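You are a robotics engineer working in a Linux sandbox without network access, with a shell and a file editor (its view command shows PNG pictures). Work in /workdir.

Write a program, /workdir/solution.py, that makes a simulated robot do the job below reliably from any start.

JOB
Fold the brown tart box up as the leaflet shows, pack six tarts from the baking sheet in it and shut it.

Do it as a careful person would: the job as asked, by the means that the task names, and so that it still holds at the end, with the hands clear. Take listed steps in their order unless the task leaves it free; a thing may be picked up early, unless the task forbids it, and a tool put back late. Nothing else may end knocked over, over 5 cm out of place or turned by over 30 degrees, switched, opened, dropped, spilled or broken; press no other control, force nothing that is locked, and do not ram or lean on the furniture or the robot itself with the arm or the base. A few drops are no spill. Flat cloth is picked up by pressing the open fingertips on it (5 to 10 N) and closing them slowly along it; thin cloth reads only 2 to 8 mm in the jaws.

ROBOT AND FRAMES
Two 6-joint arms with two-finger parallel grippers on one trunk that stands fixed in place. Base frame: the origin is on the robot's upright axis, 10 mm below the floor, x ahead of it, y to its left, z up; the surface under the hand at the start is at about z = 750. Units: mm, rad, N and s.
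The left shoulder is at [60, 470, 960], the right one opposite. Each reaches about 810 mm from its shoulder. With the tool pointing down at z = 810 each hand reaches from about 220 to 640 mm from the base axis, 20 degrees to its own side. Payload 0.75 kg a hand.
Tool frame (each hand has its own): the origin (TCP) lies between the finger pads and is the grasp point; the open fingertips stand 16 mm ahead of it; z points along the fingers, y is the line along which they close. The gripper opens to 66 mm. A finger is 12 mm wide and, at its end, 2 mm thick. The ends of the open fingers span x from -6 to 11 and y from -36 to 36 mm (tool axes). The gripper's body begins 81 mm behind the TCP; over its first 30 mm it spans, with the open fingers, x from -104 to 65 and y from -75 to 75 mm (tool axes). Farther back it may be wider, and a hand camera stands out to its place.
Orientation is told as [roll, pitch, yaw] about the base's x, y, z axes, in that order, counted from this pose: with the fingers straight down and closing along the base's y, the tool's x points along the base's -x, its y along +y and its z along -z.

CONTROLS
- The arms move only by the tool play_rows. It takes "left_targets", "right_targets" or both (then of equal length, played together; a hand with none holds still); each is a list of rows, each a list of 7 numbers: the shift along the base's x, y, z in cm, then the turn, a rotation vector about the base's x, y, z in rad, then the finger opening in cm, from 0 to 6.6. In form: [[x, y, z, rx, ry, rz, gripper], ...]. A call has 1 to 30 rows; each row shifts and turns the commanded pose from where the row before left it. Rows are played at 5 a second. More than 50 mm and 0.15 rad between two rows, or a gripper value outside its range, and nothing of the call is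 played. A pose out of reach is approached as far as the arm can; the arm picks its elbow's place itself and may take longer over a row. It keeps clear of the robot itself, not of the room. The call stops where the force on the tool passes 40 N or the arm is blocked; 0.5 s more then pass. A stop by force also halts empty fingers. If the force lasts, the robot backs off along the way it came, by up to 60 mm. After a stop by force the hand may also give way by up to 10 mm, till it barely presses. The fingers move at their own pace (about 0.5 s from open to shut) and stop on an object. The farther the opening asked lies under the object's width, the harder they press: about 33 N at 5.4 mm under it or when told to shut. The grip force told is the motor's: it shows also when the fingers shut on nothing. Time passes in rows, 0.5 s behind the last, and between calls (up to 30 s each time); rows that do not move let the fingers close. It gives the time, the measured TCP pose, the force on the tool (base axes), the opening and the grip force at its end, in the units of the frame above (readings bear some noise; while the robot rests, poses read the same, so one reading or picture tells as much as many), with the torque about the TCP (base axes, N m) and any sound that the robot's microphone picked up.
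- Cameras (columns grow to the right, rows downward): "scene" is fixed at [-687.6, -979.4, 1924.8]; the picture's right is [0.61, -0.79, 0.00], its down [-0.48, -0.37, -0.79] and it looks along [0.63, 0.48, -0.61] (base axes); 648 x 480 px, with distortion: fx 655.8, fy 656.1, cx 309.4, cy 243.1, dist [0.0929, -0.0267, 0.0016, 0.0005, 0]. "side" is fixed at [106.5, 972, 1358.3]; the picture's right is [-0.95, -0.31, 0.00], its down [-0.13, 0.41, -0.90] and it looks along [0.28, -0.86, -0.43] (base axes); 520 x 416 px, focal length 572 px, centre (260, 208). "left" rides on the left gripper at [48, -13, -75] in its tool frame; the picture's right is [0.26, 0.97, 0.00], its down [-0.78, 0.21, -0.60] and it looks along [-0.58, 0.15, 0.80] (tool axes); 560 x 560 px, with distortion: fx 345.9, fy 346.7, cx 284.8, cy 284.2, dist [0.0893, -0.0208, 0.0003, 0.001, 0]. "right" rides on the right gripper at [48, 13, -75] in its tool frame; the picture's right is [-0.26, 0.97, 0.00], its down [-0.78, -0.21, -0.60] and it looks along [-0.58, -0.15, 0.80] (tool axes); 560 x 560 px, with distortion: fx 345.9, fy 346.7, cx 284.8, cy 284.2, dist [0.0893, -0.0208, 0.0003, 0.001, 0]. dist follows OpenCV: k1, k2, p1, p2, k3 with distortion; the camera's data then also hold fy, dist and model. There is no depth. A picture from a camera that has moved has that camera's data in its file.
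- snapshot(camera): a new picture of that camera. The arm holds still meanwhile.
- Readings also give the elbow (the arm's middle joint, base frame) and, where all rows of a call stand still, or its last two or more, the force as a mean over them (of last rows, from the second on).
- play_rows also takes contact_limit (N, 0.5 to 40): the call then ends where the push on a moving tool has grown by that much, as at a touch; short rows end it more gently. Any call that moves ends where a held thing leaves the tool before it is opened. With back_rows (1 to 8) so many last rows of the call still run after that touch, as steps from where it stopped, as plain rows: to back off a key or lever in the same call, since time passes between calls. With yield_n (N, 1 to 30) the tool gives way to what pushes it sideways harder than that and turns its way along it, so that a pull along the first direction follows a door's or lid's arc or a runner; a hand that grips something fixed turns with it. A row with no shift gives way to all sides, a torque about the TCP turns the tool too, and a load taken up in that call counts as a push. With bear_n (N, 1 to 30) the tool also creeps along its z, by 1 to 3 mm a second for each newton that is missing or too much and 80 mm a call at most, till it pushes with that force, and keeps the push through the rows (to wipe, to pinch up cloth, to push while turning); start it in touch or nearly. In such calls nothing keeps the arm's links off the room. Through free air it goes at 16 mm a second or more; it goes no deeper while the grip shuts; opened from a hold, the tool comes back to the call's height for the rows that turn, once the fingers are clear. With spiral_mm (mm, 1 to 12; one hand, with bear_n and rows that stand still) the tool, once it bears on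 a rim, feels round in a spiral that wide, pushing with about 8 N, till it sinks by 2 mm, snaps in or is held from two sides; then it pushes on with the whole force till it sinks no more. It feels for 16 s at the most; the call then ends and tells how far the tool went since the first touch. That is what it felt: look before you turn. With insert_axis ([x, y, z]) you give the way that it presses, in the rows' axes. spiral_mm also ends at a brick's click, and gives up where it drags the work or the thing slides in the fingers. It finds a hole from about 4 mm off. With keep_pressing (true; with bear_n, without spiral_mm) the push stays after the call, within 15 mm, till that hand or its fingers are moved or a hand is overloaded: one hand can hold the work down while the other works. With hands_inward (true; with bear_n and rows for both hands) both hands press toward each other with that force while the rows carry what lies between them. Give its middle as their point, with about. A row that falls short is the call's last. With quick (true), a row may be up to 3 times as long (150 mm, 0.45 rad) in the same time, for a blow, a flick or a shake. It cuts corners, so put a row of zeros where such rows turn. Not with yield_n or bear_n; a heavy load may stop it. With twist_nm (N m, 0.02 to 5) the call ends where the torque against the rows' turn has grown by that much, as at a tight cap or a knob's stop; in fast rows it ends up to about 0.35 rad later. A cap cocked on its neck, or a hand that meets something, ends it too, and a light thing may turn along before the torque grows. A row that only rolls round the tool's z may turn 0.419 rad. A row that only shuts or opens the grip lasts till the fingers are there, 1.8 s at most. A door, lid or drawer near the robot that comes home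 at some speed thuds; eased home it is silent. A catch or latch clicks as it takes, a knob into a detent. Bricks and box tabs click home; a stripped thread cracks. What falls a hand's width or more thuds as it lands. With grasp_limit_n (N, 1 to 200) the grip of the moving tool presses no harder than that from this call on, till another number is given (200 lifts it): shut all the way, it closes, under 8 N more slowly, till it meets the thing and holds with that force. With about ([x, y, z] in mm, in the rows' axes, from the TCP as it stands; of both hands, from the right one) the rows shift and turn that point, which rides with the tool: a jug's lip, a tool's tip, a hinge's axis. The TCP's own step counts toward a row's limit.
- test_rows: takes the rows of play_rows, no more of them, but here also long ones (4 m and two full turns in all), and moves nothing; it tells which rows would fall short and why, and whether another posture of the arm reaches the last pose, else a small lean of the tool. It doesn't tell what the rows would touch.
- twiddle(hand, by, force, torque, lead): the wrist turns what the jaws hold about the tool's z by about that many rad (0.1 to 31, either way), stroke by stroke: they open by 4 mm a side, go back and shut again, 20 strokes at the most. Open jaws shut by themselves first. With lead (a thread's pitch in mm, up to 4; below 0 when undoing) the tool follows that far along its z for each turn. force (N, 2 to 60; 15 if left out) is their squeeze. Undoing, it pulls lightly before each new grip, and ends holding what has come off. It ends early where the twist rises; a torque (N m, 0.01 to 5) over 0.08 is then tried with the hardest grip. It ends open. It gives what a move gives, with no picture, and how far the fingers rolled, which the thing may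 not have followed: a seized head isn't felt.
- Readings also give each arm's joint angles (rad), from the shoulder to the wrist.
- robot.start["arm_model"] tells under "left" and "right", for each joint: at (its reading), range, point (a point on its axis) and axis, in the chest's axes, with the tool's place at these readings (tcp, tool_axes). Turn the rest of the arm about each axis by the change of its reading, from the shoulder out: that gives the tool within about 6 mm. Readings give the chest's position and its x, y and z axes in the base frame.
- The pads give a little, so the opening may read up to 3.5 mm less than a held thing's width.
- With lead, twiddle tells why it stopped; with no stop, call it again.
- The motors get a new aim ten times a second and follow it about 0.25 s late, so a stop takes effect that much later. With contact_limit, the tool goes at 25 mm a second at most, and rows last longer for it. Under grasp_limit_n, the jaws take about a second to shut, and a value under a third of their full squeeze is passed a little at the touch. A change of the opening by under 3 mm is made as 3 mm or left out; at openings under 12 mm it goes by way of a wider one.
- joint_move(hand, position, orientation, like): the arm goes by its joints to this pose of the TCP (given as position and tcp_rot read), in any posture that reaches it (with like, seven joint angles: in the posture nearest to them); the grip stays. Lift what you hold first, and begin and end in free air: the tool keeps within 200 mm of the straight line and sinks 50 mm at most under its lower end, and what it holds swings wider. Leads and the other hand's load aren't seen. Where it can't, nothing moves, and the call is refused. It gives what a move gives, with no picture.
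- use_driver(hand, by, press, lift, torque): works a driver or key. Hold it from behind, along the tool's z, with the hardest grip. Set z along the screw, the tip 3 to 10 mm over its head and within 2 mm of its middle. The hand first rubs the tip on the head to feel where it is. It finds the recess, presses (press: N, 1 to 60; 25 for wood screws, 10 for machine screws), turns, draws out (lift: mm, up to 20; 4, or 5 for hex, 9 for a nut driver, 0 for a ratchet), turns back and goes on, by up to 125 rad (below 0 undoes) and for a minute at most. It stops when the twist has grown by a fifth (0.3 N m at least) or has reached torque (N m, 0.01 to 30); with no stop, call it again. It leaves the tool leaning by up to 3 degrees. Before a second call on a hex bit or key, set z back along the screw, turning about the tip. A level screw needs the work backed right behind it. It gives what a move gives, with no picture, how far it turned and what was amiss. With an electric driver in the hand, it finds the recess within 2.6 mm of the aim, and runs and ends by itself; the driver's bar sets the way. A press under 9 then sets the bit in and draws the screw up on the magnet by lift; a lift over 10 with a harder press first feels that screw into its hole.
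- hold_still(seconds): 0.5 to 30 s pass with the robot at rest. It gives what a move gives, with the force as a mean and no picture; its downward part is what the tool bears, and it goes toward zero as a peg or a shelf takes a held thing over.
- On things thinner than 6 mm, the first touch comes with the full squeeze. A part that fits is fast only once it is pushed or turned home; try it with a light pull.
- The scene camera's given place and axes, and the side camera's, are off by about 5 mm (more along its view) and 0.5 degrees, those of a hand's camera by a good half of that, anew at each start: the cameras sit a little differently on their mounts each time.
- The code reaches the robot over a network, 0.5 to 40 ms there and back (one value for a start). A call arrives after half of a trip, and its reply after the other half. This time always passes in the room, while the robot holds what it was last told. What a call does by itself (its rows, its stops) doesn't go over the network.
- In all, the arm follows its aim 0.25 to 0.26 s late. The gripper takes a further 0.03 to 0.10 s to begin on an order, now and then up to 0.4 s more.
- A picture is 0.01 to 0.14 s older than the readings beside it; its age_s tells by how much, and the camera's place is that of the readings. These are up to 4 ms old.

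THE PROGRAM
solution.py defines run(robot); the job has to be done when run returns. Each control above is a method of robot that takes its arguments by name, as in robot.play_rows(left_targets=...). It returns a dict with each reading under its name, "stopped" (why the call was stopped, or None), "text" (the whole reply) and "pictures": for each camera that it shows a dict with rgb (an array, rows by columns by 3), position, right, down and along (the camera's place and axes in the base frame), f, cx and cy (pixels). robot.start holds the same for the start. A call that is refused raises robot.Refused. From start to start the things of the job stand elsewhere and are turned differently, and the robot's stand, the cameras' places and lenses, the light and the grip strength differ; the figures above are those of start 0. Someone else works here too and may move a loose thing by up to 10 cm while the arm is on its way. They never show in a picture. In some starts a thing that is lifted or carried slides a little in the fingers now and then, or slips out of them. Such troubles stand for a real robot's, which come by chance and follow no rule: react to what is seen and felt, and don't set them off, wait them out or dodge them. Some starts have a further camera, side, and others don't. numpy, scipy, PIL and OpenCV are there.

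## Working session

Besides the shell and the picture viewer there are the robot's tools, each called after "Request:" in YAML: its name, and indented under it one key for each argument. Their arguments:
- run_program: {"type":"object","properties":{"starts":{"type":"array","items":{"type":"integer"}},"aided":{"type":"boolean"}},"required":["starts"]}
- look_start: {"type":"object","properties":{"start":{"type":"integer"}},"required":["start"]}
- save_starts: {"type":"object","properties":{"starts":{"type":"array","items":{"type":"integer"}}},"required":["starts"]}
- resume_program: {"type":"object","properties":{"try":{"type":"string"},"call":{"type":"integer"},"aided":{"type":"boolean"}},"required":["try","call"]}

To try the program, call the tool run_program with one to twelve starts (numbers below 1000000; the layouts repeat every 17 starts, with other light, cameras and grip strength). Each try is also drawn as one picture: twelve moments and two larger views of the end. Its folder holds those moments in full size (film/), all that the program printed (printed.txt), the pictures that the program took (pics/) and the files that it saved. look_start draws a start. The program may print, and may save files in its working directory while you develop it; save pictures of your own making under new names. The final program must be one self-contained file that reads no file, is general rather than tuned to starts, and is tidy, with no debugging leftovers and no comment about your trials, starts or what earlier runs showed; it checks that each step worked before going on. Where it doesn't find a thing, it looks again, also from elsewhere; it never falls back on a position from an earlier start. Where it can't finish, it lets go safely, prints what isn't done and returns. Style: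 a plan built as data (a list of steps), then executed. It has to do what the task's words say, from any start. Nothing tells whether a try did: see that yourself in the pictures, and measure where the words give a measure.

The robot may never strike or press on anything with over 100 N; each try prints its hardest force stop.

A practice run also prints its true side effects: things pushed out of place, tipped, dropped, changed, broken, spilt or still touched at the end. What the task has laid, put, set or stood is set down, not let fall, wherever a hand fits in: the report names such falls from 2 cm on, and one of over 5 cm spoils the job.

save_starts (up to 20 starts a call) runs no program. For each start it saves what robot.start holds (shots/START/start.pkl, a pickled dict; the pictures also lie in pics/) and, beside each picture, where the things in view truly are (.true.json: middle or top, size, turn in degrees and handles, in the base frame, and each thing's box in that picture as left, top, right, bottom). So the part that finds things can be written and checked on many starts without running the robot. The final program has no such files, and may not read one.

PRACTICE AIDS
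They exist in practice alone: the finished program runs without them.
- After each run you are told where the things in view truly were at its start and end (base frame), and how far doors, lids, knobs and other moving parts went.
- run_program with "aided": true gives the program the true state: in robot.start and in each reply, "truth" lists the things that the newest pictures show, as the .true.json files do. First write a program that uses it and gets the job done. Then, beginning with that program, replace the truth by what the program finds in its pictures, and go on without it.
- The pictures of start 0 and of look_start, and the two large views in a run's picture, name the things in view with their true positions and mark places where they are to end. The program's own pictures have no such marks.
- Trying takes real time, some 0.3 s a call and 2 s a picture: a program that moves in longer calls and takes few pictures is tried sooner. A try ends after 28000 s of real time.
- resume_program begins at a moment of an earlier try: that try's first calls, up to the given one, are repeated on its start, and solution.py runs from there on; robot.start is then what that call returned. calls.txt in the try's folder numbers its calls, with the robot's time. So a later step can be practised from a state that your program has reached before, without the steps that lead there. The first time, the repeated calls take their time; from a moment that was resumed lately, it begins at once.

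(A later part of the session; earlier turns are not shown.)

```bash
cd /workdir && ls && ls src dev && wc -l src/* && cat dev/mk.sh && cat src/a_arm.py
```

```text
dev
lst.py
pics
runs
shots
solution.py
src
start0
dev:
S.py
V.npy
ba.py
cal.py
cam.py
det.sh
dry.py
e1.py
e10.py
e11.py
e12.py
e13.py
e14.py
e2.py
e3.py
e4.py
e5.py
e6.py
e7.py
e8.py
e9.py
ed.py
fit0.py
fits12.pkl
fits13.pkl
fits5.pkl
fits7.pkl
half.json
hinges.py
kfit.py
kfit2.py
kin.py
last.sh
lib.py
lib0.py
lib1.py
lib2.py
lp.py
mk.sh
mk2.sh
mkcal.py
mont.py
mosaic.npy
mosaic.py
p_arm.py
p_box.py
p_dev.py
p_fold.py
plot.py
r1.py
r2.py
r3.py
r4.py
sfit.py
sfit2.py
t1.py
t2.py
t3.py
t4.py
t5.py
tips.py
top.py
v.py
x1.py
x10.py
x11.py
x12.py
x13.py
x14.py
x15.py
x16.py
x17.py
x18.py
x2.py
x3.py
x4.py
x5.py
x6.py
x7.py
x8.py
x9.py
y1.py
y1t.py
y2.py

src:
a_arm.py
b_box.py
c_see.py
d_room.py
e_bench.py
f_folds.py
g_work.py
i_plan.py
z_dev.py
  294 src/a_arm.py
  118 src/b_box.py
  260 src/c_see.py
   68 src/d_room.py
  166 src/e_bench.py
  356 src/f_folds.py
  167 src/g_work.py
   40 src/i_plan.py
   70 src/z_dev.py
 1539 total
cd /workdir; cat src/[a-z]_*.py $(for f in "$@"; do echo dev/$f; done) > solution.py
import contextlib
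import copy
import itertools
import re
from dataclasses import dataclass, field, replace

import cv2
import numpy as np
from scipy.optimize import least_squares
from scipy.spatial.distance import cdist
from scipy.spatial.transform import Rotation

X, Y, Z = np.eye(3)
DOWN = np.diag([-1.0, 1.0, -1.0])
HANDS = ("left", "right")


class Failed(Exception):
    """A step could not be done."""


class Stopped(Exception):
    """The robot ended a move early."""


class Unreachable(Exception):
    """No posture of the arm gives the pose."""


def vec(*values):
    return np.array(values, float)


def cos(degrees):
    return np.cos(np.radians(degrees))


def sin(degrees):
    return np.sin(np.radians(degrees))


def heading(degrees):
    return vec(cos(degrees), sin(degrees), 0)


def spin(rotation_vector):
    return cv2.Rodrigues(np.asarray(rotation_vector, float))[0]


def turn(axis, degrees):
    return spin(np.radians(degrees) * axis)


def rotation_vector(matrix):
    return Rotation.from_matrix(matrix).as_rotvec()


def unit(vectors):
    return vectors / np.linalg.norm(vectors, axis=-1, keepdims=True)


def camera_axes(picture):
    return Rotation.from_matrix(np.c_[picture["right"], picture["down"], picture["along"]]).as_matrix()


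def tool(yaw, tilt=0.0, toward=0.0):
    """Tool axes: the hand camera looks toward `yaw`; the fingers lean by `tilt` to point toward `toward`."""
    return turn(heading(toward - 90), tilt) @ turn(Z, yaw) @ DOWN


@dataclass
class Pose:
    """The point between the fingertips, the tool axes, the opening, and a force to bear with at `lever` along y."""
    p: np.ndarray
    R: np.ndarray
    gap: float
    force: np.ndarray = field(default_factory=lambda: np.zeros(3))
    lever: float = 0.0

    def moved(self, way, **changes):
        return replace(self, p=self.p + way, **changes)

    def up(self, height, **changes):
        return self.moved(height * Z, force=np.zeros(3), **changes)

    def back(self, distance):
        return self.moved(-distance * self.R[:, 2])


# ---------------------------------------------------------------- the arms

UPPER_ARM, FOREARM, WRIST_TO_TCP, TCP_TO_TIPS = vec(59.55, 0, 300), 300.0, 199.8, 16.0
JOINT_RANGE = np.array([[-3.05, 3.05], [-1.81, 1.22], [0.04, 3.1], [-3.05, 3.05], [-1.83, 2.19], [-3.05, 3.05]])
JOINT_STIFFNESS = vec(65, 330, 300, 15, 55, 15)
JOINT_FRICTION = vec(3.5, 12, 7, 15, 6, 15) / 1000
USUAL_POSTURE = vec(0, 0, 1, 0, 1, 0)
ROBOT_FRONT, ROBOT_DECK = 174.0, 850.0


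class Arm:
    """Kinematics of one arm, with its calibration and a model of its sag and friction."""

    def __init__(self, name):
        self.name = name
        self.side = 1.0 if name == "right" else -1.0
        self.shoulder = vec(60, -470 * self.side, 960)
        self.errors = np.zeros(15)
        self.offsets, self.shift = self.errors[:6], self.errors[6:9]
        self.direction, self.travel = np.zeros(6), np.zeros(6)
        self.lag = np.c_[np.zeros(6), vec(0, 0.003, 0.002, 0.04, 0.02, 0), -JOINT_FRICTION, np.zeros(6)]
        spreads = ((0, 0), (0.002, 0.001), (0.004, 0.002), (0.03, 0.01), (0.02, 0.005), (0, 0))
        self.lag_covariance = np.array([np.diag([0.006, sag, 0.004, load]) ** 2 for sag, load in spreads])

    def links(self, q):
        """Points on the six joint axes, the axes, the TCP and the tool axes."""
        waist = spin(self.side * q[0] * Z)
        upper = waist @ spin(q[1] * Y)
        fore = upper @ spin(q[2] * Y)
        rolled = fore @ spin(self.side * q[3] * Z)
        R = rolled @ spin(q[4] * Y) @ spin(self.side * q[5] * Z)
        elbow = self.shoulder + upper @ UPPER_ARM
        wrist = elbow + FOREARM * fore[:, 2]
        points = np.array([self.shoulder, self.shoulder, elbow, wrist, wrist, wrist])
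        axes = np.array([self.side * Z, waist[:, 1], waist[:, 1], self.side * fore[:, 2], rolled[:, 1],
                         self.side * R[:, 2]])
        return points, axes, wrist + WRIST_TO_TCP * R[:, 2], R

    def joints(self, tcp, R, near):
        wrist = tcp - WRIST_TO_TCP * R[:, 2] - self.shoulder
        upper, crank = np.linalg.norm(UPPER_ARM), np.arctan2(UPPER_ARM[0], UPPER_ARM[2])
        cosine = (wrist @ wrist - upper ** 2 - FOREARM ** 2) / (2 * upper * FOREARM)
        if abs(cosine) > 1:
            raise Unreachable
        bend, waist = np.arccos(cosine), np.arctan2(wrist[1], wrist[0])
        shoulder = (np.arctan2(np.hypot(wrist[0], wrist[1]), wrist[2]) - crank
                    - np.arctan2(FOREARM * np.sin(bend), upper + FOREARM * cosine))
        M = (spin(waist * Z) @ spin((shoulder + bend + crank) * Y)).T @ R
        options = []
        for flip in (1, -1):
            q = vec(self.side * waist, shoulder, bend + crank,
                    self.side * np.arctan2(flip * M[1, 2], flip * M[0, 2]), flip * np.arccos(np.clip(M[2, 2], -1, 1)),
                    self.side * np.arctan2(flip * M[2, 1], -flip * M[2, 0]))
            if (q > JOINT_RANGE[:, 0]).all() and (q < JOINT_RANGE[:, 1]).all():
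                options.append(q)
        if not options:
            raise Unreachable
        return min(options, key=lambda q: np.abs(q - near) @ [1, 1, 1, 2, 1, 1])

    def solve(self, pose, near):
        """The joint readings at which the fingertips truly stand at the pose."""
        return self.joints(pose.p - TCP_TO_TIPS * pose.R[:, 2] - self.shift, pose.R, near) - self.offsets

    def ease(self, q):
        """Roughly how many mm the hand may still move before it is out of reach or the wrist has to flip."""
        q = q + self.offsets
        stretch = np.linalg.norm(self.links(q)[0][3] - self.shoulder)
        return min(2 * (598 - stretch), stretch - 215, 200 * (abs(q[4]) - 0.2),
                   200 * (q - JOINT_RANGE[:, 0]).min() - 10, 200 * (JOINT_RANGE[:, 1] - q).min() - 10)

    def tips(self, q=None):
        _, _, tcp, R = self.links((self.q if q is None else q) + self.offsets)
        return Pose(tcp + self.shift + TCP_TO_TIPS * R[:, 2], R, self.gap)

    def camera(self, q, errors=None):
        """The hand camera's true place and axes, given the errors of the joints, the shoulder and the mount."""
        errors = self.errors if errors is None else errors
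        _, _, tcp, R = self.links(q + errors[:6])
        return tcp + errors[6:9] + R @ (self.mount[0] + errors[9:12]), R @ spin(errors[12:]) @ self.mount[1]

    def find_mount(self, picture):
        _, _, tcp, R = self.links(self.q)
        self.mount = (picture["position"] - tcp) @ R, R.T @ camera_axes(picture)

    def read(self, reply):
        q = np.array(reply[self.name + "_joint angles"])[[0, 1, 3, 4, 5, 6]]
        points, axes, tcp, _ = self.links(q)
        jacobian = np.cross(axes, tcp - points)[:3].T
        finer = np.linalg.lstsq(jacobian, reply[self.name + "_position"] - tcp, rcond=0.05)[0]
        self.q = q + np.r_[np.clip(finer, -0.001, 0.001), 0, 0, 0]
        self.gap = reply[self.name + "_finger_gap"]
        self.grip = reply[self.name + "_gripper_force"]
        self.force = np.array(reply[self.name + "_ft_force"])

    def lag_terms(self, q, direction):
        points, axes, _, R = self.links(q)
        shoulder, elbow, wrist = points[1:4]
        centres = np.array([0.3 * shoulder + 0.7 * elbow, 0.65 * elbow + 0.35 * wrist, 0.17 * elbow + 0.83 * wrist,
                            wrist + R @ vec(0, 0, 47), wrist + R @ vec(10, 0, 105)])
        carried = np.triu(np.ones((6, 5)), -1) * vec(0.79, 0.32, 0.41, 0.115, 0.59)
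        arms = carried @ centres - carried.sum(1)[:, None] * points
        weight = 9.81e-3 * (arms[:, 0] * axes[:, 1] - arms[:, 1] * axes[:, 0])
        return np.c_[np.ones(6), weight, direction, direction * (np.abs(weight) - [0, 6, 3, 0, 0, 0])]

    def command(self, q, pose):
        """The TCP pose to ask for, so that the soft joints come to q and bear with the pose's force."""
        step, self.planned = q - self.planned, q
        self.travel = np.where(step * self.direction >= 0, self.travel, 0) + np.abs(step)
        self.direction = np.clip(self.direction + step / 0.002, -1, 1)
        direction = self.direction.copy()
        if pose.force[2] < -3:
            direction[1] = 0.6 + 0.4 * direction[1]
        points, axes, tcp, R = self.links(q)
        torque = np.cross(axes, tcp + R @ vec(0, pose.lever, TCP_TO_TIPS) - points) @ pose.force / 1000
        self.asked = q - (self.lag_terms(q, direction) * self.lag).sum(1) + torque / JOINT_STIFFNESS
        return self.links(self.asked)[2:]

    def learn(self):
        """Refine sag and friction from where a move through free air has come to rest."""
        for j, terms in enumerate(self.lag_terms(self.q, self.direction)):
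            miss = self.q[j] - self.asked[j] - self.lag[j] @ terms
            if self.travel[j] > 0.03 and abs(miss) < 0.08:
                spread = self.lag_covariance[j] @ terms
                gain = spread / (terms @ spread + 0.002 ** 2)
                self.lag[j] += gain * miss
                self.lag_covariance[j] -= np.outer(gain, spread)

    def line(self, start, goal, q, speed):
        """Joint postures and poses, one for each row, along the straight way from start to goal."""
        swing = rotation_vector(goal.R @ start.R.T)
        rows = int(max(np.linalg.norm(goal.p - start.p), 100 * np.linalg.norm(swing), abs(goal.gap - start.gap) / 2,
                       np.linalg.norm(goal.force - start.force)) / speed) + 1
        path = []
        for t in np.arange(1, rows + 1) / rows:
            pose = Pose(start.p + t * (goal.p - start.p), spin(t * swing) @ start.R, start.gap + t * (goal.gap - start.gap),
                        start.force + t * (goal.force - start.force), start.lever + t * (goal.lever - start.lever))
            before, q = q, self.solve(pose, q)
            parts = int(np.abs(q - before).max() / 0.15) + 1
            path += [(before + (q - before) * (k + 1) / parts, pose) for k in range(parts)]
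        return path


class Mover:
    """Plays paths on the robot and keeps track of what each arm was last told."""

    def __init__(self, robot):
        self.robot = robot
        self.arms = {name: Arm(name) for name in HANDS}
        self.take(robot.start)

    def take(self, reply):
        self.reply = reply
        for arm in self.arms.values():
            arm.read(reply)

    def anchor(self, arm):
        """Make the commanded pose a known one, a little above where the hand is in free air."""
        tcp, R = arm.links(arm.q)[2:]
        arm.aim = (tcp + 15 * Z, R)
        self.take(self.robot.joint_move(hand=arm.name, position=arm.aim[0].tolist(),
                                        orientation=Rotation.from_matrix(R @ DOWN).as_euler("xyz").tolist(),
                                        like=np.insert(arm.q, 2, 0).tolist()))
        arm.planned, arm.goal, arm.anchored = arm.q, arm.tips(), True

    def play(self, arm, path, holding=False, **options):
        """Play the path; unless something is being carried, go on where the robot merely misses a thing in the jaws."""
        rows, places = [], []
        for place, (q, pose) in enumerate(path):
            aim = arm.command(q, pose)
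            shift, swing = aim[0] - arm.aim[0], rotation_vector(aim[1] @ arm.aim[1].T)
            parts = int(max(np.linalg.norm(shift) / 48, np.linalg.norm(swing) / 0.145)) + 1
            rows += [np.r_[shift / 10 / parts, swing / parts, np.clip(pose.gap, 0, 66) / 10].tolist()] * parts
            places += [place] * parts
            arm.aim, arm.goal = aim, pose
        for first in range(0, len(rows), 30):
            self.take(self.robot.play_rows(**{arm.name + "_targets": rows[first:first + 30]}, **options))
            reason = self.reply["stopped"] or ("the arm fell short" if "out of reach" in self.reply["text"] else "")
            if reason:
                for each in self.arms.values():
                    each.planned, each.goal, each.anchored, each.direction = each.q, each.tips(), False, np.zeros(6)
                    each.aim = each.command(each.q, each.goal)
                if holding or "left the tool" not in reason:
                    raise Stopped(reason)
                row = re.search(r"in row (\d+)", self.reply["text"])
                done = min(first + (int(row.group(1)) if row else 30), len(rows))
                rest = path[places[done - 1]:]
                return self.play(arm, arm.line(arm.goal, rest[0][1], arm.q, 5) + rest[1:], **options)

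    def glide(self, arm, *poses, speed=6, **options):
        """Go through the poses in straight lines, by `speed` mm a row."""
        path, start = [(arm.planned, None)], arm.goal
        for pose in poses:
            path += arm.line(start, pose, path[-1][0], speed)
            start = pose
        self.play(arm, path[1:], **options)

    def swing(self, arm, route, pose):
        """Go through free air along the postures of the route, the last of which gives the pose."""
        postures = route[:1]
        for q in route[1:]:
            way = np.linalg.norm(arm.tips(q).p - arm.tips(postures[-1]).p)
            postures += list(np.linspace(postures[-1], q, int(max(np.abs(q - postures[-1]).max() / 0.13, way / 35)) + 2))[1:]
        postures.insert(-1, 0.3 * postures[-2] + 0.7 * postures[-1])
        self.play(arm, [(q, pose) for q in postures[1:]])
        arm.learn()
```

```bash
cd /workdir && cat src/b_box.py src/f_folds.py
```

```text
# ---------------------------------------------------------------- the box

CARD = 3.0


@dataclass
class Panel:
    """A face of the flat blank: the face it hangs on, a point of that crease, the way out from it, its outline."""
    parent: str
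    crease: tuple
    outward: float
    outline: list

    @property
    def length(self):
        return max((np.array(self.outline) - self.crease) @ heading(self.outward)[:2])


def mirrored(points):
    return [(-x, y) for x, y in reversed(points)]


def blank():
    """The faces in the box's frame: x toward the far side, y toward the front, origin under the floor's middle."""
    def both(half):
        return half + mirrored(half)

    panels = {
        "floor": Panel("", (0, 0), 0, both([(106.4, -81.6), (106.4, 81.6)])),
        "front wall": Panel("floor", (0, 81.6), 90, both([(108, 81.6), (108, 132.7)])),
        "wall top": Panel("front wall", (0, 132.7), 90, both([(104.2, 132.7), (103.8, 139.4)])),
        "inner wall": Panel("wall top", (0, 139.4), 90, both([(103.8, 139.4), (101.1, 186.8)])),
        "back wall": Panel("floor", (0, -81.6), -90, both([(106.5, -132.6), (106.5, -81.6)])),
        "lid": Panel("back wall", (0, -132.6), -90, both([(102.2, -285.6), (102.2, -132.6)])),
        "flap": Panel("lid", (0, -285.6), -90, both([(85.6, -328), (97.3, -285.6)])),
    }
    for name, sign in (("far", 1), ("near", -1)):
        def place(points):
            return points if sign > 0 else mirrored(points)

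        ear = [(109.5, 78.2), (155.6, 78.2), (155.6, 116.5), (145.8, 136.1), (109.5, 136.1)]
        wing = [(102.2, -278.8), (145, -262), (145, -186), (136, -168.3), (125.2, -152.3), (112.9, -141.4), (102.2, -138.4)]
        side = [(106.4, -78.2), (157.6, -78.2), (157.6, 78.2), (106.4, 78.2)]
        panels[name + " side"] = Panel("floor", (106.4 * sign, 0), 90 - 90 * sign, place(side))
        panels[name + " front ear"] = Panel(name + " side", (106.4 * sign, 78.2), 90, place(ear))
        panels[name + " back ear"] = Panel(name + " side", (106.4 * sign, -78.2), -90,
                                           place([(x, -y) for x, y in reversed(ear)]))
        panels[name + " wing"] = Panel("lid", (102.2 * sign, -224), 90 - 90 * sign, place(wing))
    return panels


PANELS = blank()
BEARING_POINTS = np.array([(x * side, y, 0) for x, y in ((100, 75), (100, -75), (30, -210)) for side in (-1, 1)])


@dataclass
class Box:
    """Where the box is, and how far each crease is folded, in degrees."""
    origin: np.ndarray
    yaw: float
    angles: dict = field(default_factory=lambda: dict.fromkeys(PANELS, 0.0))

    def folded(self, folds):
        return replace(self, angles={**self.angles, **folds})

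    def bent(self):
        """The creases that are no longer sure to lie flat; folding a side bends its ears a little."""
        return [name for name, panel in PANELS.items()
                if self.angles[name] > 5 or name.endswith("ear") and self.angles[panel.parent] > 60]

    def place(self, pose):
        """The pose, given in the box's frame, in the base frame."""
        R = turn(Z, self.yaw)
        return replace(pose, p=self.origin + R @ pose.p, R=R @ pose.R, force=R @ pose.force)

    def local(self, point):
        return (point - self.origin) @ turn(Z, self.yaw)

    def frames(self):
        """For each face, the rotation and shift that take its flat coordinates to the base frame."""
        frames = {"floor": (turn(Z, self.yaw), self.origin)}
        for name, panel in PANELS.items():
            if panel.parent:
                R, t = frames[panel.parent]
                fold, pivot = turn(heading(panel.outward - 90), self.angles[name]), vec(*panel.crease, CARD / 2)
                frames[name] = (R @ fold, t + R @ (pivot - fold @ pivot))
        return frames

    def hinges(self, frames):
        """A point on each crease, and its axis."""
        hinges = [(frames[panel.parent], panel) for panel in PANELS.values() if panel.parent]
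        return (np.array([t + R @ vec(*panel.crease, CARD / 2) for (R, t), panel in hinges]),
                np.array([R @ heading(panel.outward - 90) for (R, _), panel in hinges]))

    def corners(self):
        return {name: t + np.array(PANELS[name].outline) @ R[:, :2].T for name, (R, t) in self.frames().items()}

    def cloud(self):
        """Points spread over the edges and the diagonals of all faces."""
        return np.concatenate([np.linspace(a, b, int(np.linalg.norm(b - a) / 35) + 1, endpoint=False)
                               for corners in self.corners().values() for a, b in itertools.combinations(corners, 2)]
                              + list(self.corners().values()))

    def card_behind(self, eye, points):
        """How far beyond each point the line of sight first meets card."""
        nearest = np.full(len(points), np.inf)
        for name, (R, t) in self.frames().items():
            start, way = (eye - t) @ R, (points - eye) @ R
            corners = np.array(PANELS[name].outline)
            normals = (np.roll(corners, -1, 0) - corners) @ [[0, -1], [1, 0]]
            for level in (0, CARD):
                share = (level - start[2]) / way[:, 2]
                inside = (normals @ (start[:2] + share[:, None] * way[:, :2]).T
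                          <= (normals * corners).sum(1)[:, None]).all(0)
                nearest = np.where(inside & (share > 0), np.minimum(nearest, share), nearest)
        return (nearest - 1) * np.linalg.norm(points - eye, axis=1)


# ---------------------------------------------------------------- how the hands fold card

TOE_IN, START_TILT, MOST_TILT, SLIDING = 5.5, -3.0, 45.0, 60.0
VARIANT = (-2.8, 0.5, 9, 9, 15, 20)
PRESS, SETTING_TIME = 20.0, 3.0
FRONT, WALL, WALL_TOP, INNER_WALL, LID = 81.6, 51.1, 6.7, 47.4, 153.0


@dataclass
class Move:
    """A hand goes through poses in the box's frame by `speed` mm a row, or finds its own way if that is 0.
    It then waits for `dwell` s; with `glance`, the folds as they are by then, it checks the box's place."""
    hand: str
    poses: list
    speed: float = 0
    squeeze: float = 200
    dwell: float = 0
    glance: dict = None


def jaws(hand, pose, gap, squeeze=200, dwell=0):
    return Move(hand, [replace(pose, gap=gap)] * 2, 40, squeeze, dwell)


def by_finger(tip, R, gap, other, press=0.0):
    """The pose with one fingertip bearing at `tip`, and the other one off it in the direction `other`."""
    half = np.sign(R[:, 1] @ other) * gap / 2
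    return Pose(tip + half * R[:, 1], R, gap, -press * Z, -half)


def rising(outward, angle):
    return cos(angle) * heading(outward) + sin(angle) * Z


def chain(x, outward, *links):
    """The end of a chain of (fold, length) links that begins at the floor's front or back crease."""
    folds, lengths = zip(*links)
    return vec(x, FRONT * sin(outward), CARD / 2) + lengths @ np.array([rising(outward, a) for a in np.cumsum(folds)])


class Stroke:
    """One finger bears on the card inside a crease; the other takes the face's edge up and over as the hand leans in.
    With `knee` (its length, its fold now, the most that the face bends against it) a short face lies between them."""

    def __init__(self, crease, outward, length, start, inside, knee=(0, 0, 0)):
        self.crease, self.outward, self.length, self.start, self.knee = vec(*crease, 0), outward, length, start, knee
        self.inside, self.most_inside = 0, inside
        out, self.height = np.maximum(self.edge(start, 0), (-length, 0))
        self.under = min(0.148 * self.height + 3.5, 0.5 * self.height)
        self.outside = max(out + 5 - self.under, 9)
        self.inside = min(inside, 65.5 - self.outside)

    def foot(self, angle, tilt):
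        """The face's inner edge from the bearing fingertip: outward, and up."""
        length, fold, bend = self.knee
        fold = max(fold, angle - bend)
        return self.inside + length * cos(fold), length * sin(fold) - CARD / 2 - 2 * sin(max(tilt, 0))

    def edge(self, angle, tilt):
        """The face's outer edge from the bearing fingertip: across the jaws, and up along the fingers."""
        out, high = self.foot(angle, tilt)
        out += self.length * cos(angle) + CARD / 2 * sin(angle)
        high += self.length * sin(angle) - CARD / 2 * cos(angle)
        return out * cos(tilt) + high * sin(tilt), high * cos(tilt) - out * sin(tilt)

    def gap(self, angle, tilt):
        if angle < 90 + tilt - TOE_IN:
            across, along = self.edge(angle, tilt)
            return across - along * sin(TOE_IN)
        out, high = self.foot(angle, tilt)
        return (CARD / 2 + out * sin(angle) - high * cos(angle)) / sin(angle - tilt)

    def pose(self, tilt, gap, press=0.0, squeeze=0.0, leaning=1.0):
        out = heading(self.outward)
        tip = self.crease - self.inside * out + (CARD - 0.3 + 2 * sin(max(tilt, 0))) * Z
        pose = by_finger(tip, tool((self.outward + 90) % 180, tilt, self.outward), gap, out)
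        return replace(pose, gap=gap - squeeze, force=-press * (Z + 0.15 * (leaning > 0) * out), lever=leaning * pose.lever)

    def following(self, pairs, press=PRESS):
        return [self.pose(tilt, self.gap(angle, tilt), press) for angle, tilt in pairs]

    def lifting(self):
        """Pairs of fold angle and tilt at which the edge stays put on the pad."""
        held, pairs = self.edge(self.start, START_TILT)[1], [(self.start, START_TILT)]
        while pairs[-1][0] - pairs[-1][1] < SLIDING:
            angle = pairs[-1][0] + 6
            tilt = min(np.arange(START_TILT, 60, 0.25), key=lambda t: abs(self.edge(angle, t)[1] - held))
            if tilt > MOST_TILT:
                break
            pairs.append((angle, tilt))
        return pairs

    def closing(self, first, leaning, goal):
        """The pairs that follow once the edge can slide on the pad; at last the fingertip pushes the face."""
        pairs, radius = [], self.length - 19
        if first - leaning < SLIDING or first >= goal:
            return pairs
        for angle in np.linspace(first, goal, int((goal - first) / 6) + 2)[1:]:
            upright = max(angle, 90)
            tilt = np.degrees(np.arctan2(radius * sin(upright) - CARD / 2 * (1 + cos(upright)) + 2,
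                                         self.inside + radius * cos(upright)))
            tilt = leaning + min(1, (angle - first) / min(30, goal - first)) * (min(tilt, MOST_TILT) - leaning)
            across, along = self.edge(angle, tilt)
            if across + along * sin(TOE_IN) < 2:
                break
            pairs.append((angle, tilt))
        return pairs

    def descent(self, overhang=0.0):
        gap = self.inside + self.outside
        down = self.pose(START_TILT, gap, leaning=0)
        wide = down.moved((self.under + overhang - (66 - gap) / 2 * (self.start > 45)) * heading(self.outward),
                          gap=66 if self.start > 45 else gap)
        return [Move("right", [wide.up(max(75, self.height + 45))], glance={}),
                Move("right", [wide.up(max(7, self.height / 2))], 10),
                Move("right", [down.up(2), down, replace(down, force=-6 * Z)], 3)]

    def pinching(self, pairs):
        """A face that lies low is pinched edgewise, lightly, so that it comes up with the leaning hand."""
        slack, squeeze = (9, 9) if self.start < 12 else (6, 7)
        self.inside, self.crease = self.inside - 2, self.crease - heading(self.outward)
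        gap = self.gap(self.start, START_TILT)
        leaning = [self.pose(tilt, gap, PRESS, slack, share)
                   for tilt, share in ((-2.8, 0.5), (-2.6, 0.7), (-2.3, 0.9), (-1.5, 1), (0, 1))]
        lifting = [self.pose(tilt, self.gap(angle, tilt), PRESS - tilt / 12, slack * np.clip((SLIDING - angle + tilt) / 25, 0, 1))
                   for angle, tilt in pairs[1:]]
        return [Move("right", [self.pose(START_TILT, gap, 6, leaning=0)] * 2 + [self.pose(-2.9, gap, PRESS, leaning=0.3)], 4, 9),
                Move("right", leaning + lifting, 15, squeeze)]

    def picking(self):
        """A flat face is first nudged along the table by the outer finger, which so comes to lie against its edge."""
        tilt, share, slack, squeeze, speed, press = VARIANT
        self.inside = min(self.most_inside, 65.5 - self.length)
        gap, out = self.inside + self.length, heading(self.outward)
        edge = self.crease + self.length * out
        nudging = by_finger(edge, tool((self.outward + 90) % 180, -5, self.outward), gap, -out, 2)
        self.crease = self.crease - 4 * out
        pairs = self.lifting()
        leaning = [self.pose(tilt + t, gap, press, slack, min(1, share + s)) for t, s in ((0, 0), (0.2, 0.2), (0.5, 0.4), (1.3, 1), (2.8, 1))]
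        lifting = [self.pose(tilt, self.gap(angle, tilt), press - tilt / 12, slack) for angle, tilt in pairs[1:]]
        return [Move("right", [nudging.moved(5 * out).up(75)], glance={}), Move("right", [nudging.moved(5 * out).up(6)], 10),
                Move("right", [nudging.moved(5 * out), nudging.moved(-6 * out)], 2),
                Move("right", [self.pose(tilt, gap, press, 0, share)], 4, squeeze),
                Move("right", leaning + lifting, speed, squeeze), *self.release(pairs)]

    def pushing(self, pairs):
        return [Move("right", [self.pose(START_TILT, self.inside + self.outside, PRESS)], 4),
                Move("right", self.following(pairs), 7)]

    def release(self, pairs):
        """Hold the fold till it has set, then let it spring back without dragging on it."""
        last, tilt = pairs[-1]
        back = [self.pose(tilt, min(66, self.gap(last, tilt) + 12), 8)]
        if last > 145:
            back = self.following([pair for pair in pairs[::-2] if 110 < pair[0] < last - 5], 8)
        tilt = max(tilt, 30)
        return [Move("right", [], 1, dwell=SETTING_TIME),
                Move("right", back + [self.pose(tilt / 2, 66, 5), self.pose(0.4 * tilt, 66).up(10), self.pose(0, 66).up(75)], 12)]

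    def moves(self, goal, overhang=0.0):
        if self.start < 7 and overhang < 2:
            return self.picking()
        moves = self.descent(overhang)
        pairs = self.lifting()
        if self.start < 45:
            moves += self.pinching(pairs)
            rest = self.closing(*pairs[-1], goal)
            moves.append(Move("right", self.following(rest), 7))
        else:
            rest = self.closing(*pairs[-1], goal)
            moves += self.pushing(pairs[1:] + rest)
        return moves + self.release(pairs + rest)


def fold_face(angles, name, goal, inside):
    panel = PANELS[name]
    return Stroke(panel.crease, panel.outward, panel.length, max(angles[name], 0), inside).moves(goal)


def break_crease(angles, name, goal, inside):
    """Of the two creases that bound the wall top, the one next to the bearing finger gives."""
    edge = chain(0, 90, (0, WALL), (angles["wall top"], WALL_TOP), (angles["inner wall"], INNER_WALL))
    start = np.degrees(np.arctan2(edge[2] - CARD / 2, edge[1] - PANELS[name].crease[1]))
    return Stroke(PANELS[name].crease, 90, FRONT + WALL + WALL_TOP + INNER_WALL - PANELS[name].crease[1],
                  max(start, 0), inside).moves(goal)


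def curl(angles, bend, upright, goal, inside):
    """Draw the inner wall over the front wall, so that both creases of the wall top give."""
    stroke = Stroke(PANELS["wall top"].crease, 90, INNER_WALL, angles["wall top"] + angles["inner wall"], inside,
                    (WALL_TOP, angles["wall top"], bend))
    pairs = stroke.lifting()
    first, leaning = pairs[-1]
    upright = max(first + 1, upright)
    pairs += [(angle, np.interp(angle, (first, upright, goal), (leaning, max(leaning, min(upright - 84.5, 24)), 47)))
              for angle in np.linspace(first, goal, int((goal - first) / 6) + 2)[1:]]
    return stroke.descent() + stroke.pushing(pairs) + stroke.release(pairs)


def front_stroke(angles, x=0):
    return Stroke((x, FRONT), 90, WALL + CARD / 2 + WALL_TOP * cos(angles["wall top"]), max(angles["front wall"], 0), 26)


def raise_front(angles):
    overhang = INNER_WALL * cos(angles["front wall"] + angles["wall top"] + angles["inner wall"])
    return front_stroke(angles).moves(80, max(0, overhang))


def fold_ear(angles, name):
    """One finger bears on the floor like the leg of a compass; the other sweeps the ear round."""
    hinge = vec(*PANELS[name].crease, 0)
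    side, end = np.sign(hinge[:2])

    def pose(sweep, gap, press=PRESS - 1):
        toward = end * (90 + side * sweep)
        return by_finger(hinge + vec(-20 * side, -39 * end, CARD), tool(side * end * sweep, 6, toward), gap, heading(toward), press)

    path = np.array([(-65, 66), (-18, 66), (0, 58), (14, 44), (30, 30), (46, 18), (62, 6)])
    down, free = pose(*path[0], 0), pose(0, 58, 5)
    return [Move("right", [down.up(110)], glance={}), Move("right", [down.up(6)], 10), Move("right", [down, pose(*path[0])], 3),
            Move("right", [pose(*step) for a, b in zip(path, path[1:]) for step in np.linspace(a, b, 4)[1:]], 9, dwell=SETTING_TIME),
            Move("right", [pose(46, 20), pose(30, 33), pose(14, 47), free, free.up(6), free.up(90)], 14)]


def side_grip(name):
    return Pose(vec(*PANELS[name].crease, CARD / 2) + 22 * rising(PANELS[name].outward, 91), tool(90, 1, PANELS[name].outward), 45)


def straighten(angles, name, shift=None):
    """Hold a side upright by its faces, and with `shift` carry the box along the table by it."""
    here = side_grip(name)
    there = shift.place(here) if shift else here
    return [Move("right", [here.up(60)], glance={}), Move("right", [here.up(35), here], 8), jaws("right", here, 0, 20),
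            Move("right", [replace(there, gap=0)], 10, 20, dwell=1), jaws("right", there, 45), Move("right", [there.up(60)], 15)]


def drag(angles, y, shift):
    """Slide the flat blank with the open fingertips."""
    here = Pose(vec(0, y, CARD), tool(20), 66, -12 * Z)
    there = here.moved(shift.origin + 10 * unit(shift.origin))
    return [Move("right", [here.up(70)], glance={}), Move("right", [here.up(3)], 12), Move("right", [here.up(0), here], 4),
            Move("right", [there], 8), Move("right", [there.up(0), there.up(70)], 12)]


def capping(x, y, z, gap, tilt=45, press=0):
    return by_finger(vec(x, y, z), tool(0, tilt, -90), gap, Y, press)


def straddling(folds, depth, tilt=0, gap=None):
    """One fingertip on the inner wall, `depth` mm from its crease; the other finger outside the front wall."""
    tip = chain(62, 90, *zip((*folds, -90), (WALL, WALL_TOP, depth, CARD / 2)))
    width = FRONT + CARD / 2 - tip[1]
    gap = gap or width + max(0, sin(tilt - TOE_IN)) * (50 - tip[2] - sin(tilt) * width / 2)
    return by_finger(tip, tool(0, tilt, 90) @ turn(Y, 10), gap, Y)


def roll_over(angles):
    """The right hand stands the front wall up, the left keeps it there, the right curls the inner wall into its slots."""
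    stroke = front_stroke(angles, 12)
    standing = stroke.moves(88)[:-2]
    last = [pose for move in standing for pose in move.poses][-1]
    opened = by_finger(last.p + last.lever * last.R[:, 1], last.R, 66, Y, 5)
    cap, above = capping(-78, 56, 48, 48), straddling((84, 85, 28), 26, gap=50)
    curling = [straddling(*step) for step in (((88, 90, 45), 30, 4), ((90, 92, 55), 37, 10), ((90, 95, 63), 42, 12),
                                              ((90, 88, 76), 42, 12), ((90, 80, 91), 42, 11), ((90, 70, 110), 42, 9))]
    return [Move("left", [capping(-98, 200, 190, 60)]), *standing,
            Move("left", [capping(-78, 56, 115, 60), capping(-78, 56, 75, 60)], 12), Move("left", [cap.up(10), cap], 4),
            Move("right", [replace(last, force=-5 * Z)], 6),
            Move("right", [opened, opened.up(3), opened.up(3).back(70), opened.up(70).back(90)], 10),
            Move("right", [above.up(70)], 25, glance={"front wall": 85, "wall top": 76, "inner wall": 30}),
            Move("right", [above.up(5), straddling((84, 88, 38), 26, gap=32)], 6),
            Move("left", [cap.moved(way, gap=66) for way in (vec(0, 0, 15), vec(-25, 60, 40), vec(-50, 160, 90))], 12),
            *[Move("right", [pose], 4) for pose in curling],
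            *[jaws("right", curling[-1], 0, dwell=2), Move("right", [replace(curling[-1], gap=17)], 6)] * 2,
            Move("right", [*curling[-2::-1], above.up(5)], 6), Move("right", [above.up(15, gap=66), above.up(90, gap=66)], 12)]


def held_by_front(moves):
    grip = Pose(vec(-50, FRONT - CARD, 18), tool(0), 40)
    return [Move("left", [grip.up(90)], glance={}), Move("left", [grip], 10), jaws("left", grip, 0), *moves,
            jaws("left", grip, 40), Move("left", [grip.up(70)], 15)]


def iron_ear(angles, name):
    """Push a back ear nearly flat against its side, so that it stays clear of the back wall."""
    side = np.sign(PANELS[name].crease[0])

    def behind(fold, room=0):
        normal = vec(side * cos(fold), -sin(fold), 0)
        return Pose(vec(*PANELS[name].crease, 34) + 4.5 * Y + 28 * vec(-side * sin(fold), -cos(fold), 0)
                    + (CARD / 2 + room + np.abs(normal) @ [11, 9, 0]) * normal, tool(0, 16, 90), 0)

    start = behind(min(angles[name], 80), 8)
    return held_by_front([
        Move("right", [start.up(80)]),
        Move("right", [start.up(30), start, *map(behind, range(80, 171, 10))], 8, dwell=SETTING_TIME),
        Move("right", [*map(behind, range(160, 89, -20)), behind(85, 4), behind(85, 4).up(90)], 14)])


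def on_lid(x, back, lid, along, depth=-CARD / 2):
    return chain(x, -90, (back, WALL), (lid, along), (90, depth))


def raise_back(angles):
    """Take the far wing by its faces and turn the back wall up with it."""
    def wing(fold, gap=0):
        return Pose(on_lid(PANELS["far wing"].crease[0], fold, 0, 70, 22), tool(90, fold - 40, -90), gap)

    start = max(angles["back wall"], 0)
    first, last = wing(start, 40), wing(36, 36)
    return held_by_front([
        Move("right", [first.back(60).up(40)], glance={}), Move("right", [first.back(60), first], 10), jaws("right", first, 0, 12),
        Move("right", [wing(fold) for fold in np.linspace(start, 70, 8)], 8, 12, SETTING_TIME),
        Move("right", [wing(60), wing(50), wing(36)], 8, 12), jaws("right", last, 36),
        Move("right", [last.back(70), last.back(70).up(50)], 12)])


def shut_lid(angles):
    """The right hand pushes the lid over; the left tucks the flap in and presses the lid home."""
    def pusher(back, lid, along=125):
        steep = max(back + lid, 81)
        return Pose(on_lid(55, back, lid, LID) - (LID - along) * rising(-90, steep)
                    + (2.5 if steep < 150 else 1.5) * rising(-90, steep - 90), tool(0, 30, 90), 0)

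    def tucker(ajar, flap, along=28, room=0):
        top = on_lid(-50, 90, 90 - ajar, 126)
        span = chain(-50, -90, (90, WALL), (90 - ajar, LID), (flap, along), (-90, CARD / 2 + room)) - top
        return capping(*top, np.linalg.norm(span), np.degrees(np.arctan2(-span[2], span[1])))

    def presser(ajar, gap, tilt, press=0):
        return capping(*on_lid(-50, 90, 90 - ajar, 126), gap, tilt, press)

    back, lid, flap = angles["back wall"], angles["lid"], min(angles["flap"], 70)
    if lid < 20:
        way = ((22, 0), (35, 0), (45, 0), (55, 0), (65, 3), (78, 5), (88, 8), (89, 20), (89, 32), (89, 42), (90, 52), (90, 59))
    else:
        way = ((back - 6, lid - 5, 14), (60, 48, 14), (75, 48, 14), (91, 50, 14), (91, 56, 30), (91, 59, 70), (90, 60, 115))
    pushing = [pusher(*step) for step in way]
    stop, backing = Pose(vec(-45, 76, 56), tool(0, 45, -90), 0), Pose(vec(-50, -85, 14), tool(0, 35, 90), 0)
    behind, over, home = pushing[0].moved(-25 * Y), tucker(21, flap, room=6), presser(0, 60, 2)
    return [Move("left", [stop.up(60, gap=66)], glance={}), Move("left", [stop.up(25), stop.up(3), replace(stop, force=-12 * Z)], 6),
            Move("right", [behind.up(130)]), Move("right", [behind, pushing[0]], 10),
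            *[Move("right", pushing[k:k + 4], 8) for k in range(1, len(pushing), 4)],
            Move("left", [stop.moved(vec(0, 8, 6)), stop.moved(vec(0, 90, 40), gap=66)], 12),
            Move("right", [pusher(90, 69, 110)], 6), Move("left", [], 1, glance={"back wall": 90, "lid": 69}),
            Move("left", [over.moved(vec(0, 80, 40)), over.up(25), over], 10), Move("left", [tucker(20, flap + 5)], 6),
            Move("right", [pusher(90, 69, 110).up(20)], 6),
            Move("right", [replace(backing, p=vec(40, -100, 100)), backing.moved(-12 * Y), backing], 10),
            Move("left", [tucker(21, 75), tucker(22, 90), tucker(22, 103), tucker(20, 116)], 4),
            Move("left", [tucker(11, 116, 24)], 4),
            Move("left", [presser(10, 34, 25), presser(10, 38, 8), presser(8, 50, 2)], 4),
            Move("left", [presser(4, 60, 2), home, presser(-1, 60, 2, 3)], 4, dwell=SETTING_TIME),
            Move("right", [backing.moved(-15 * Y), backing.moved(vec(0, -60, 120), gap=66)], 12),
            Move("left", [home.up(8), home.moved(vec(0, 60, 100))], 8)]
```

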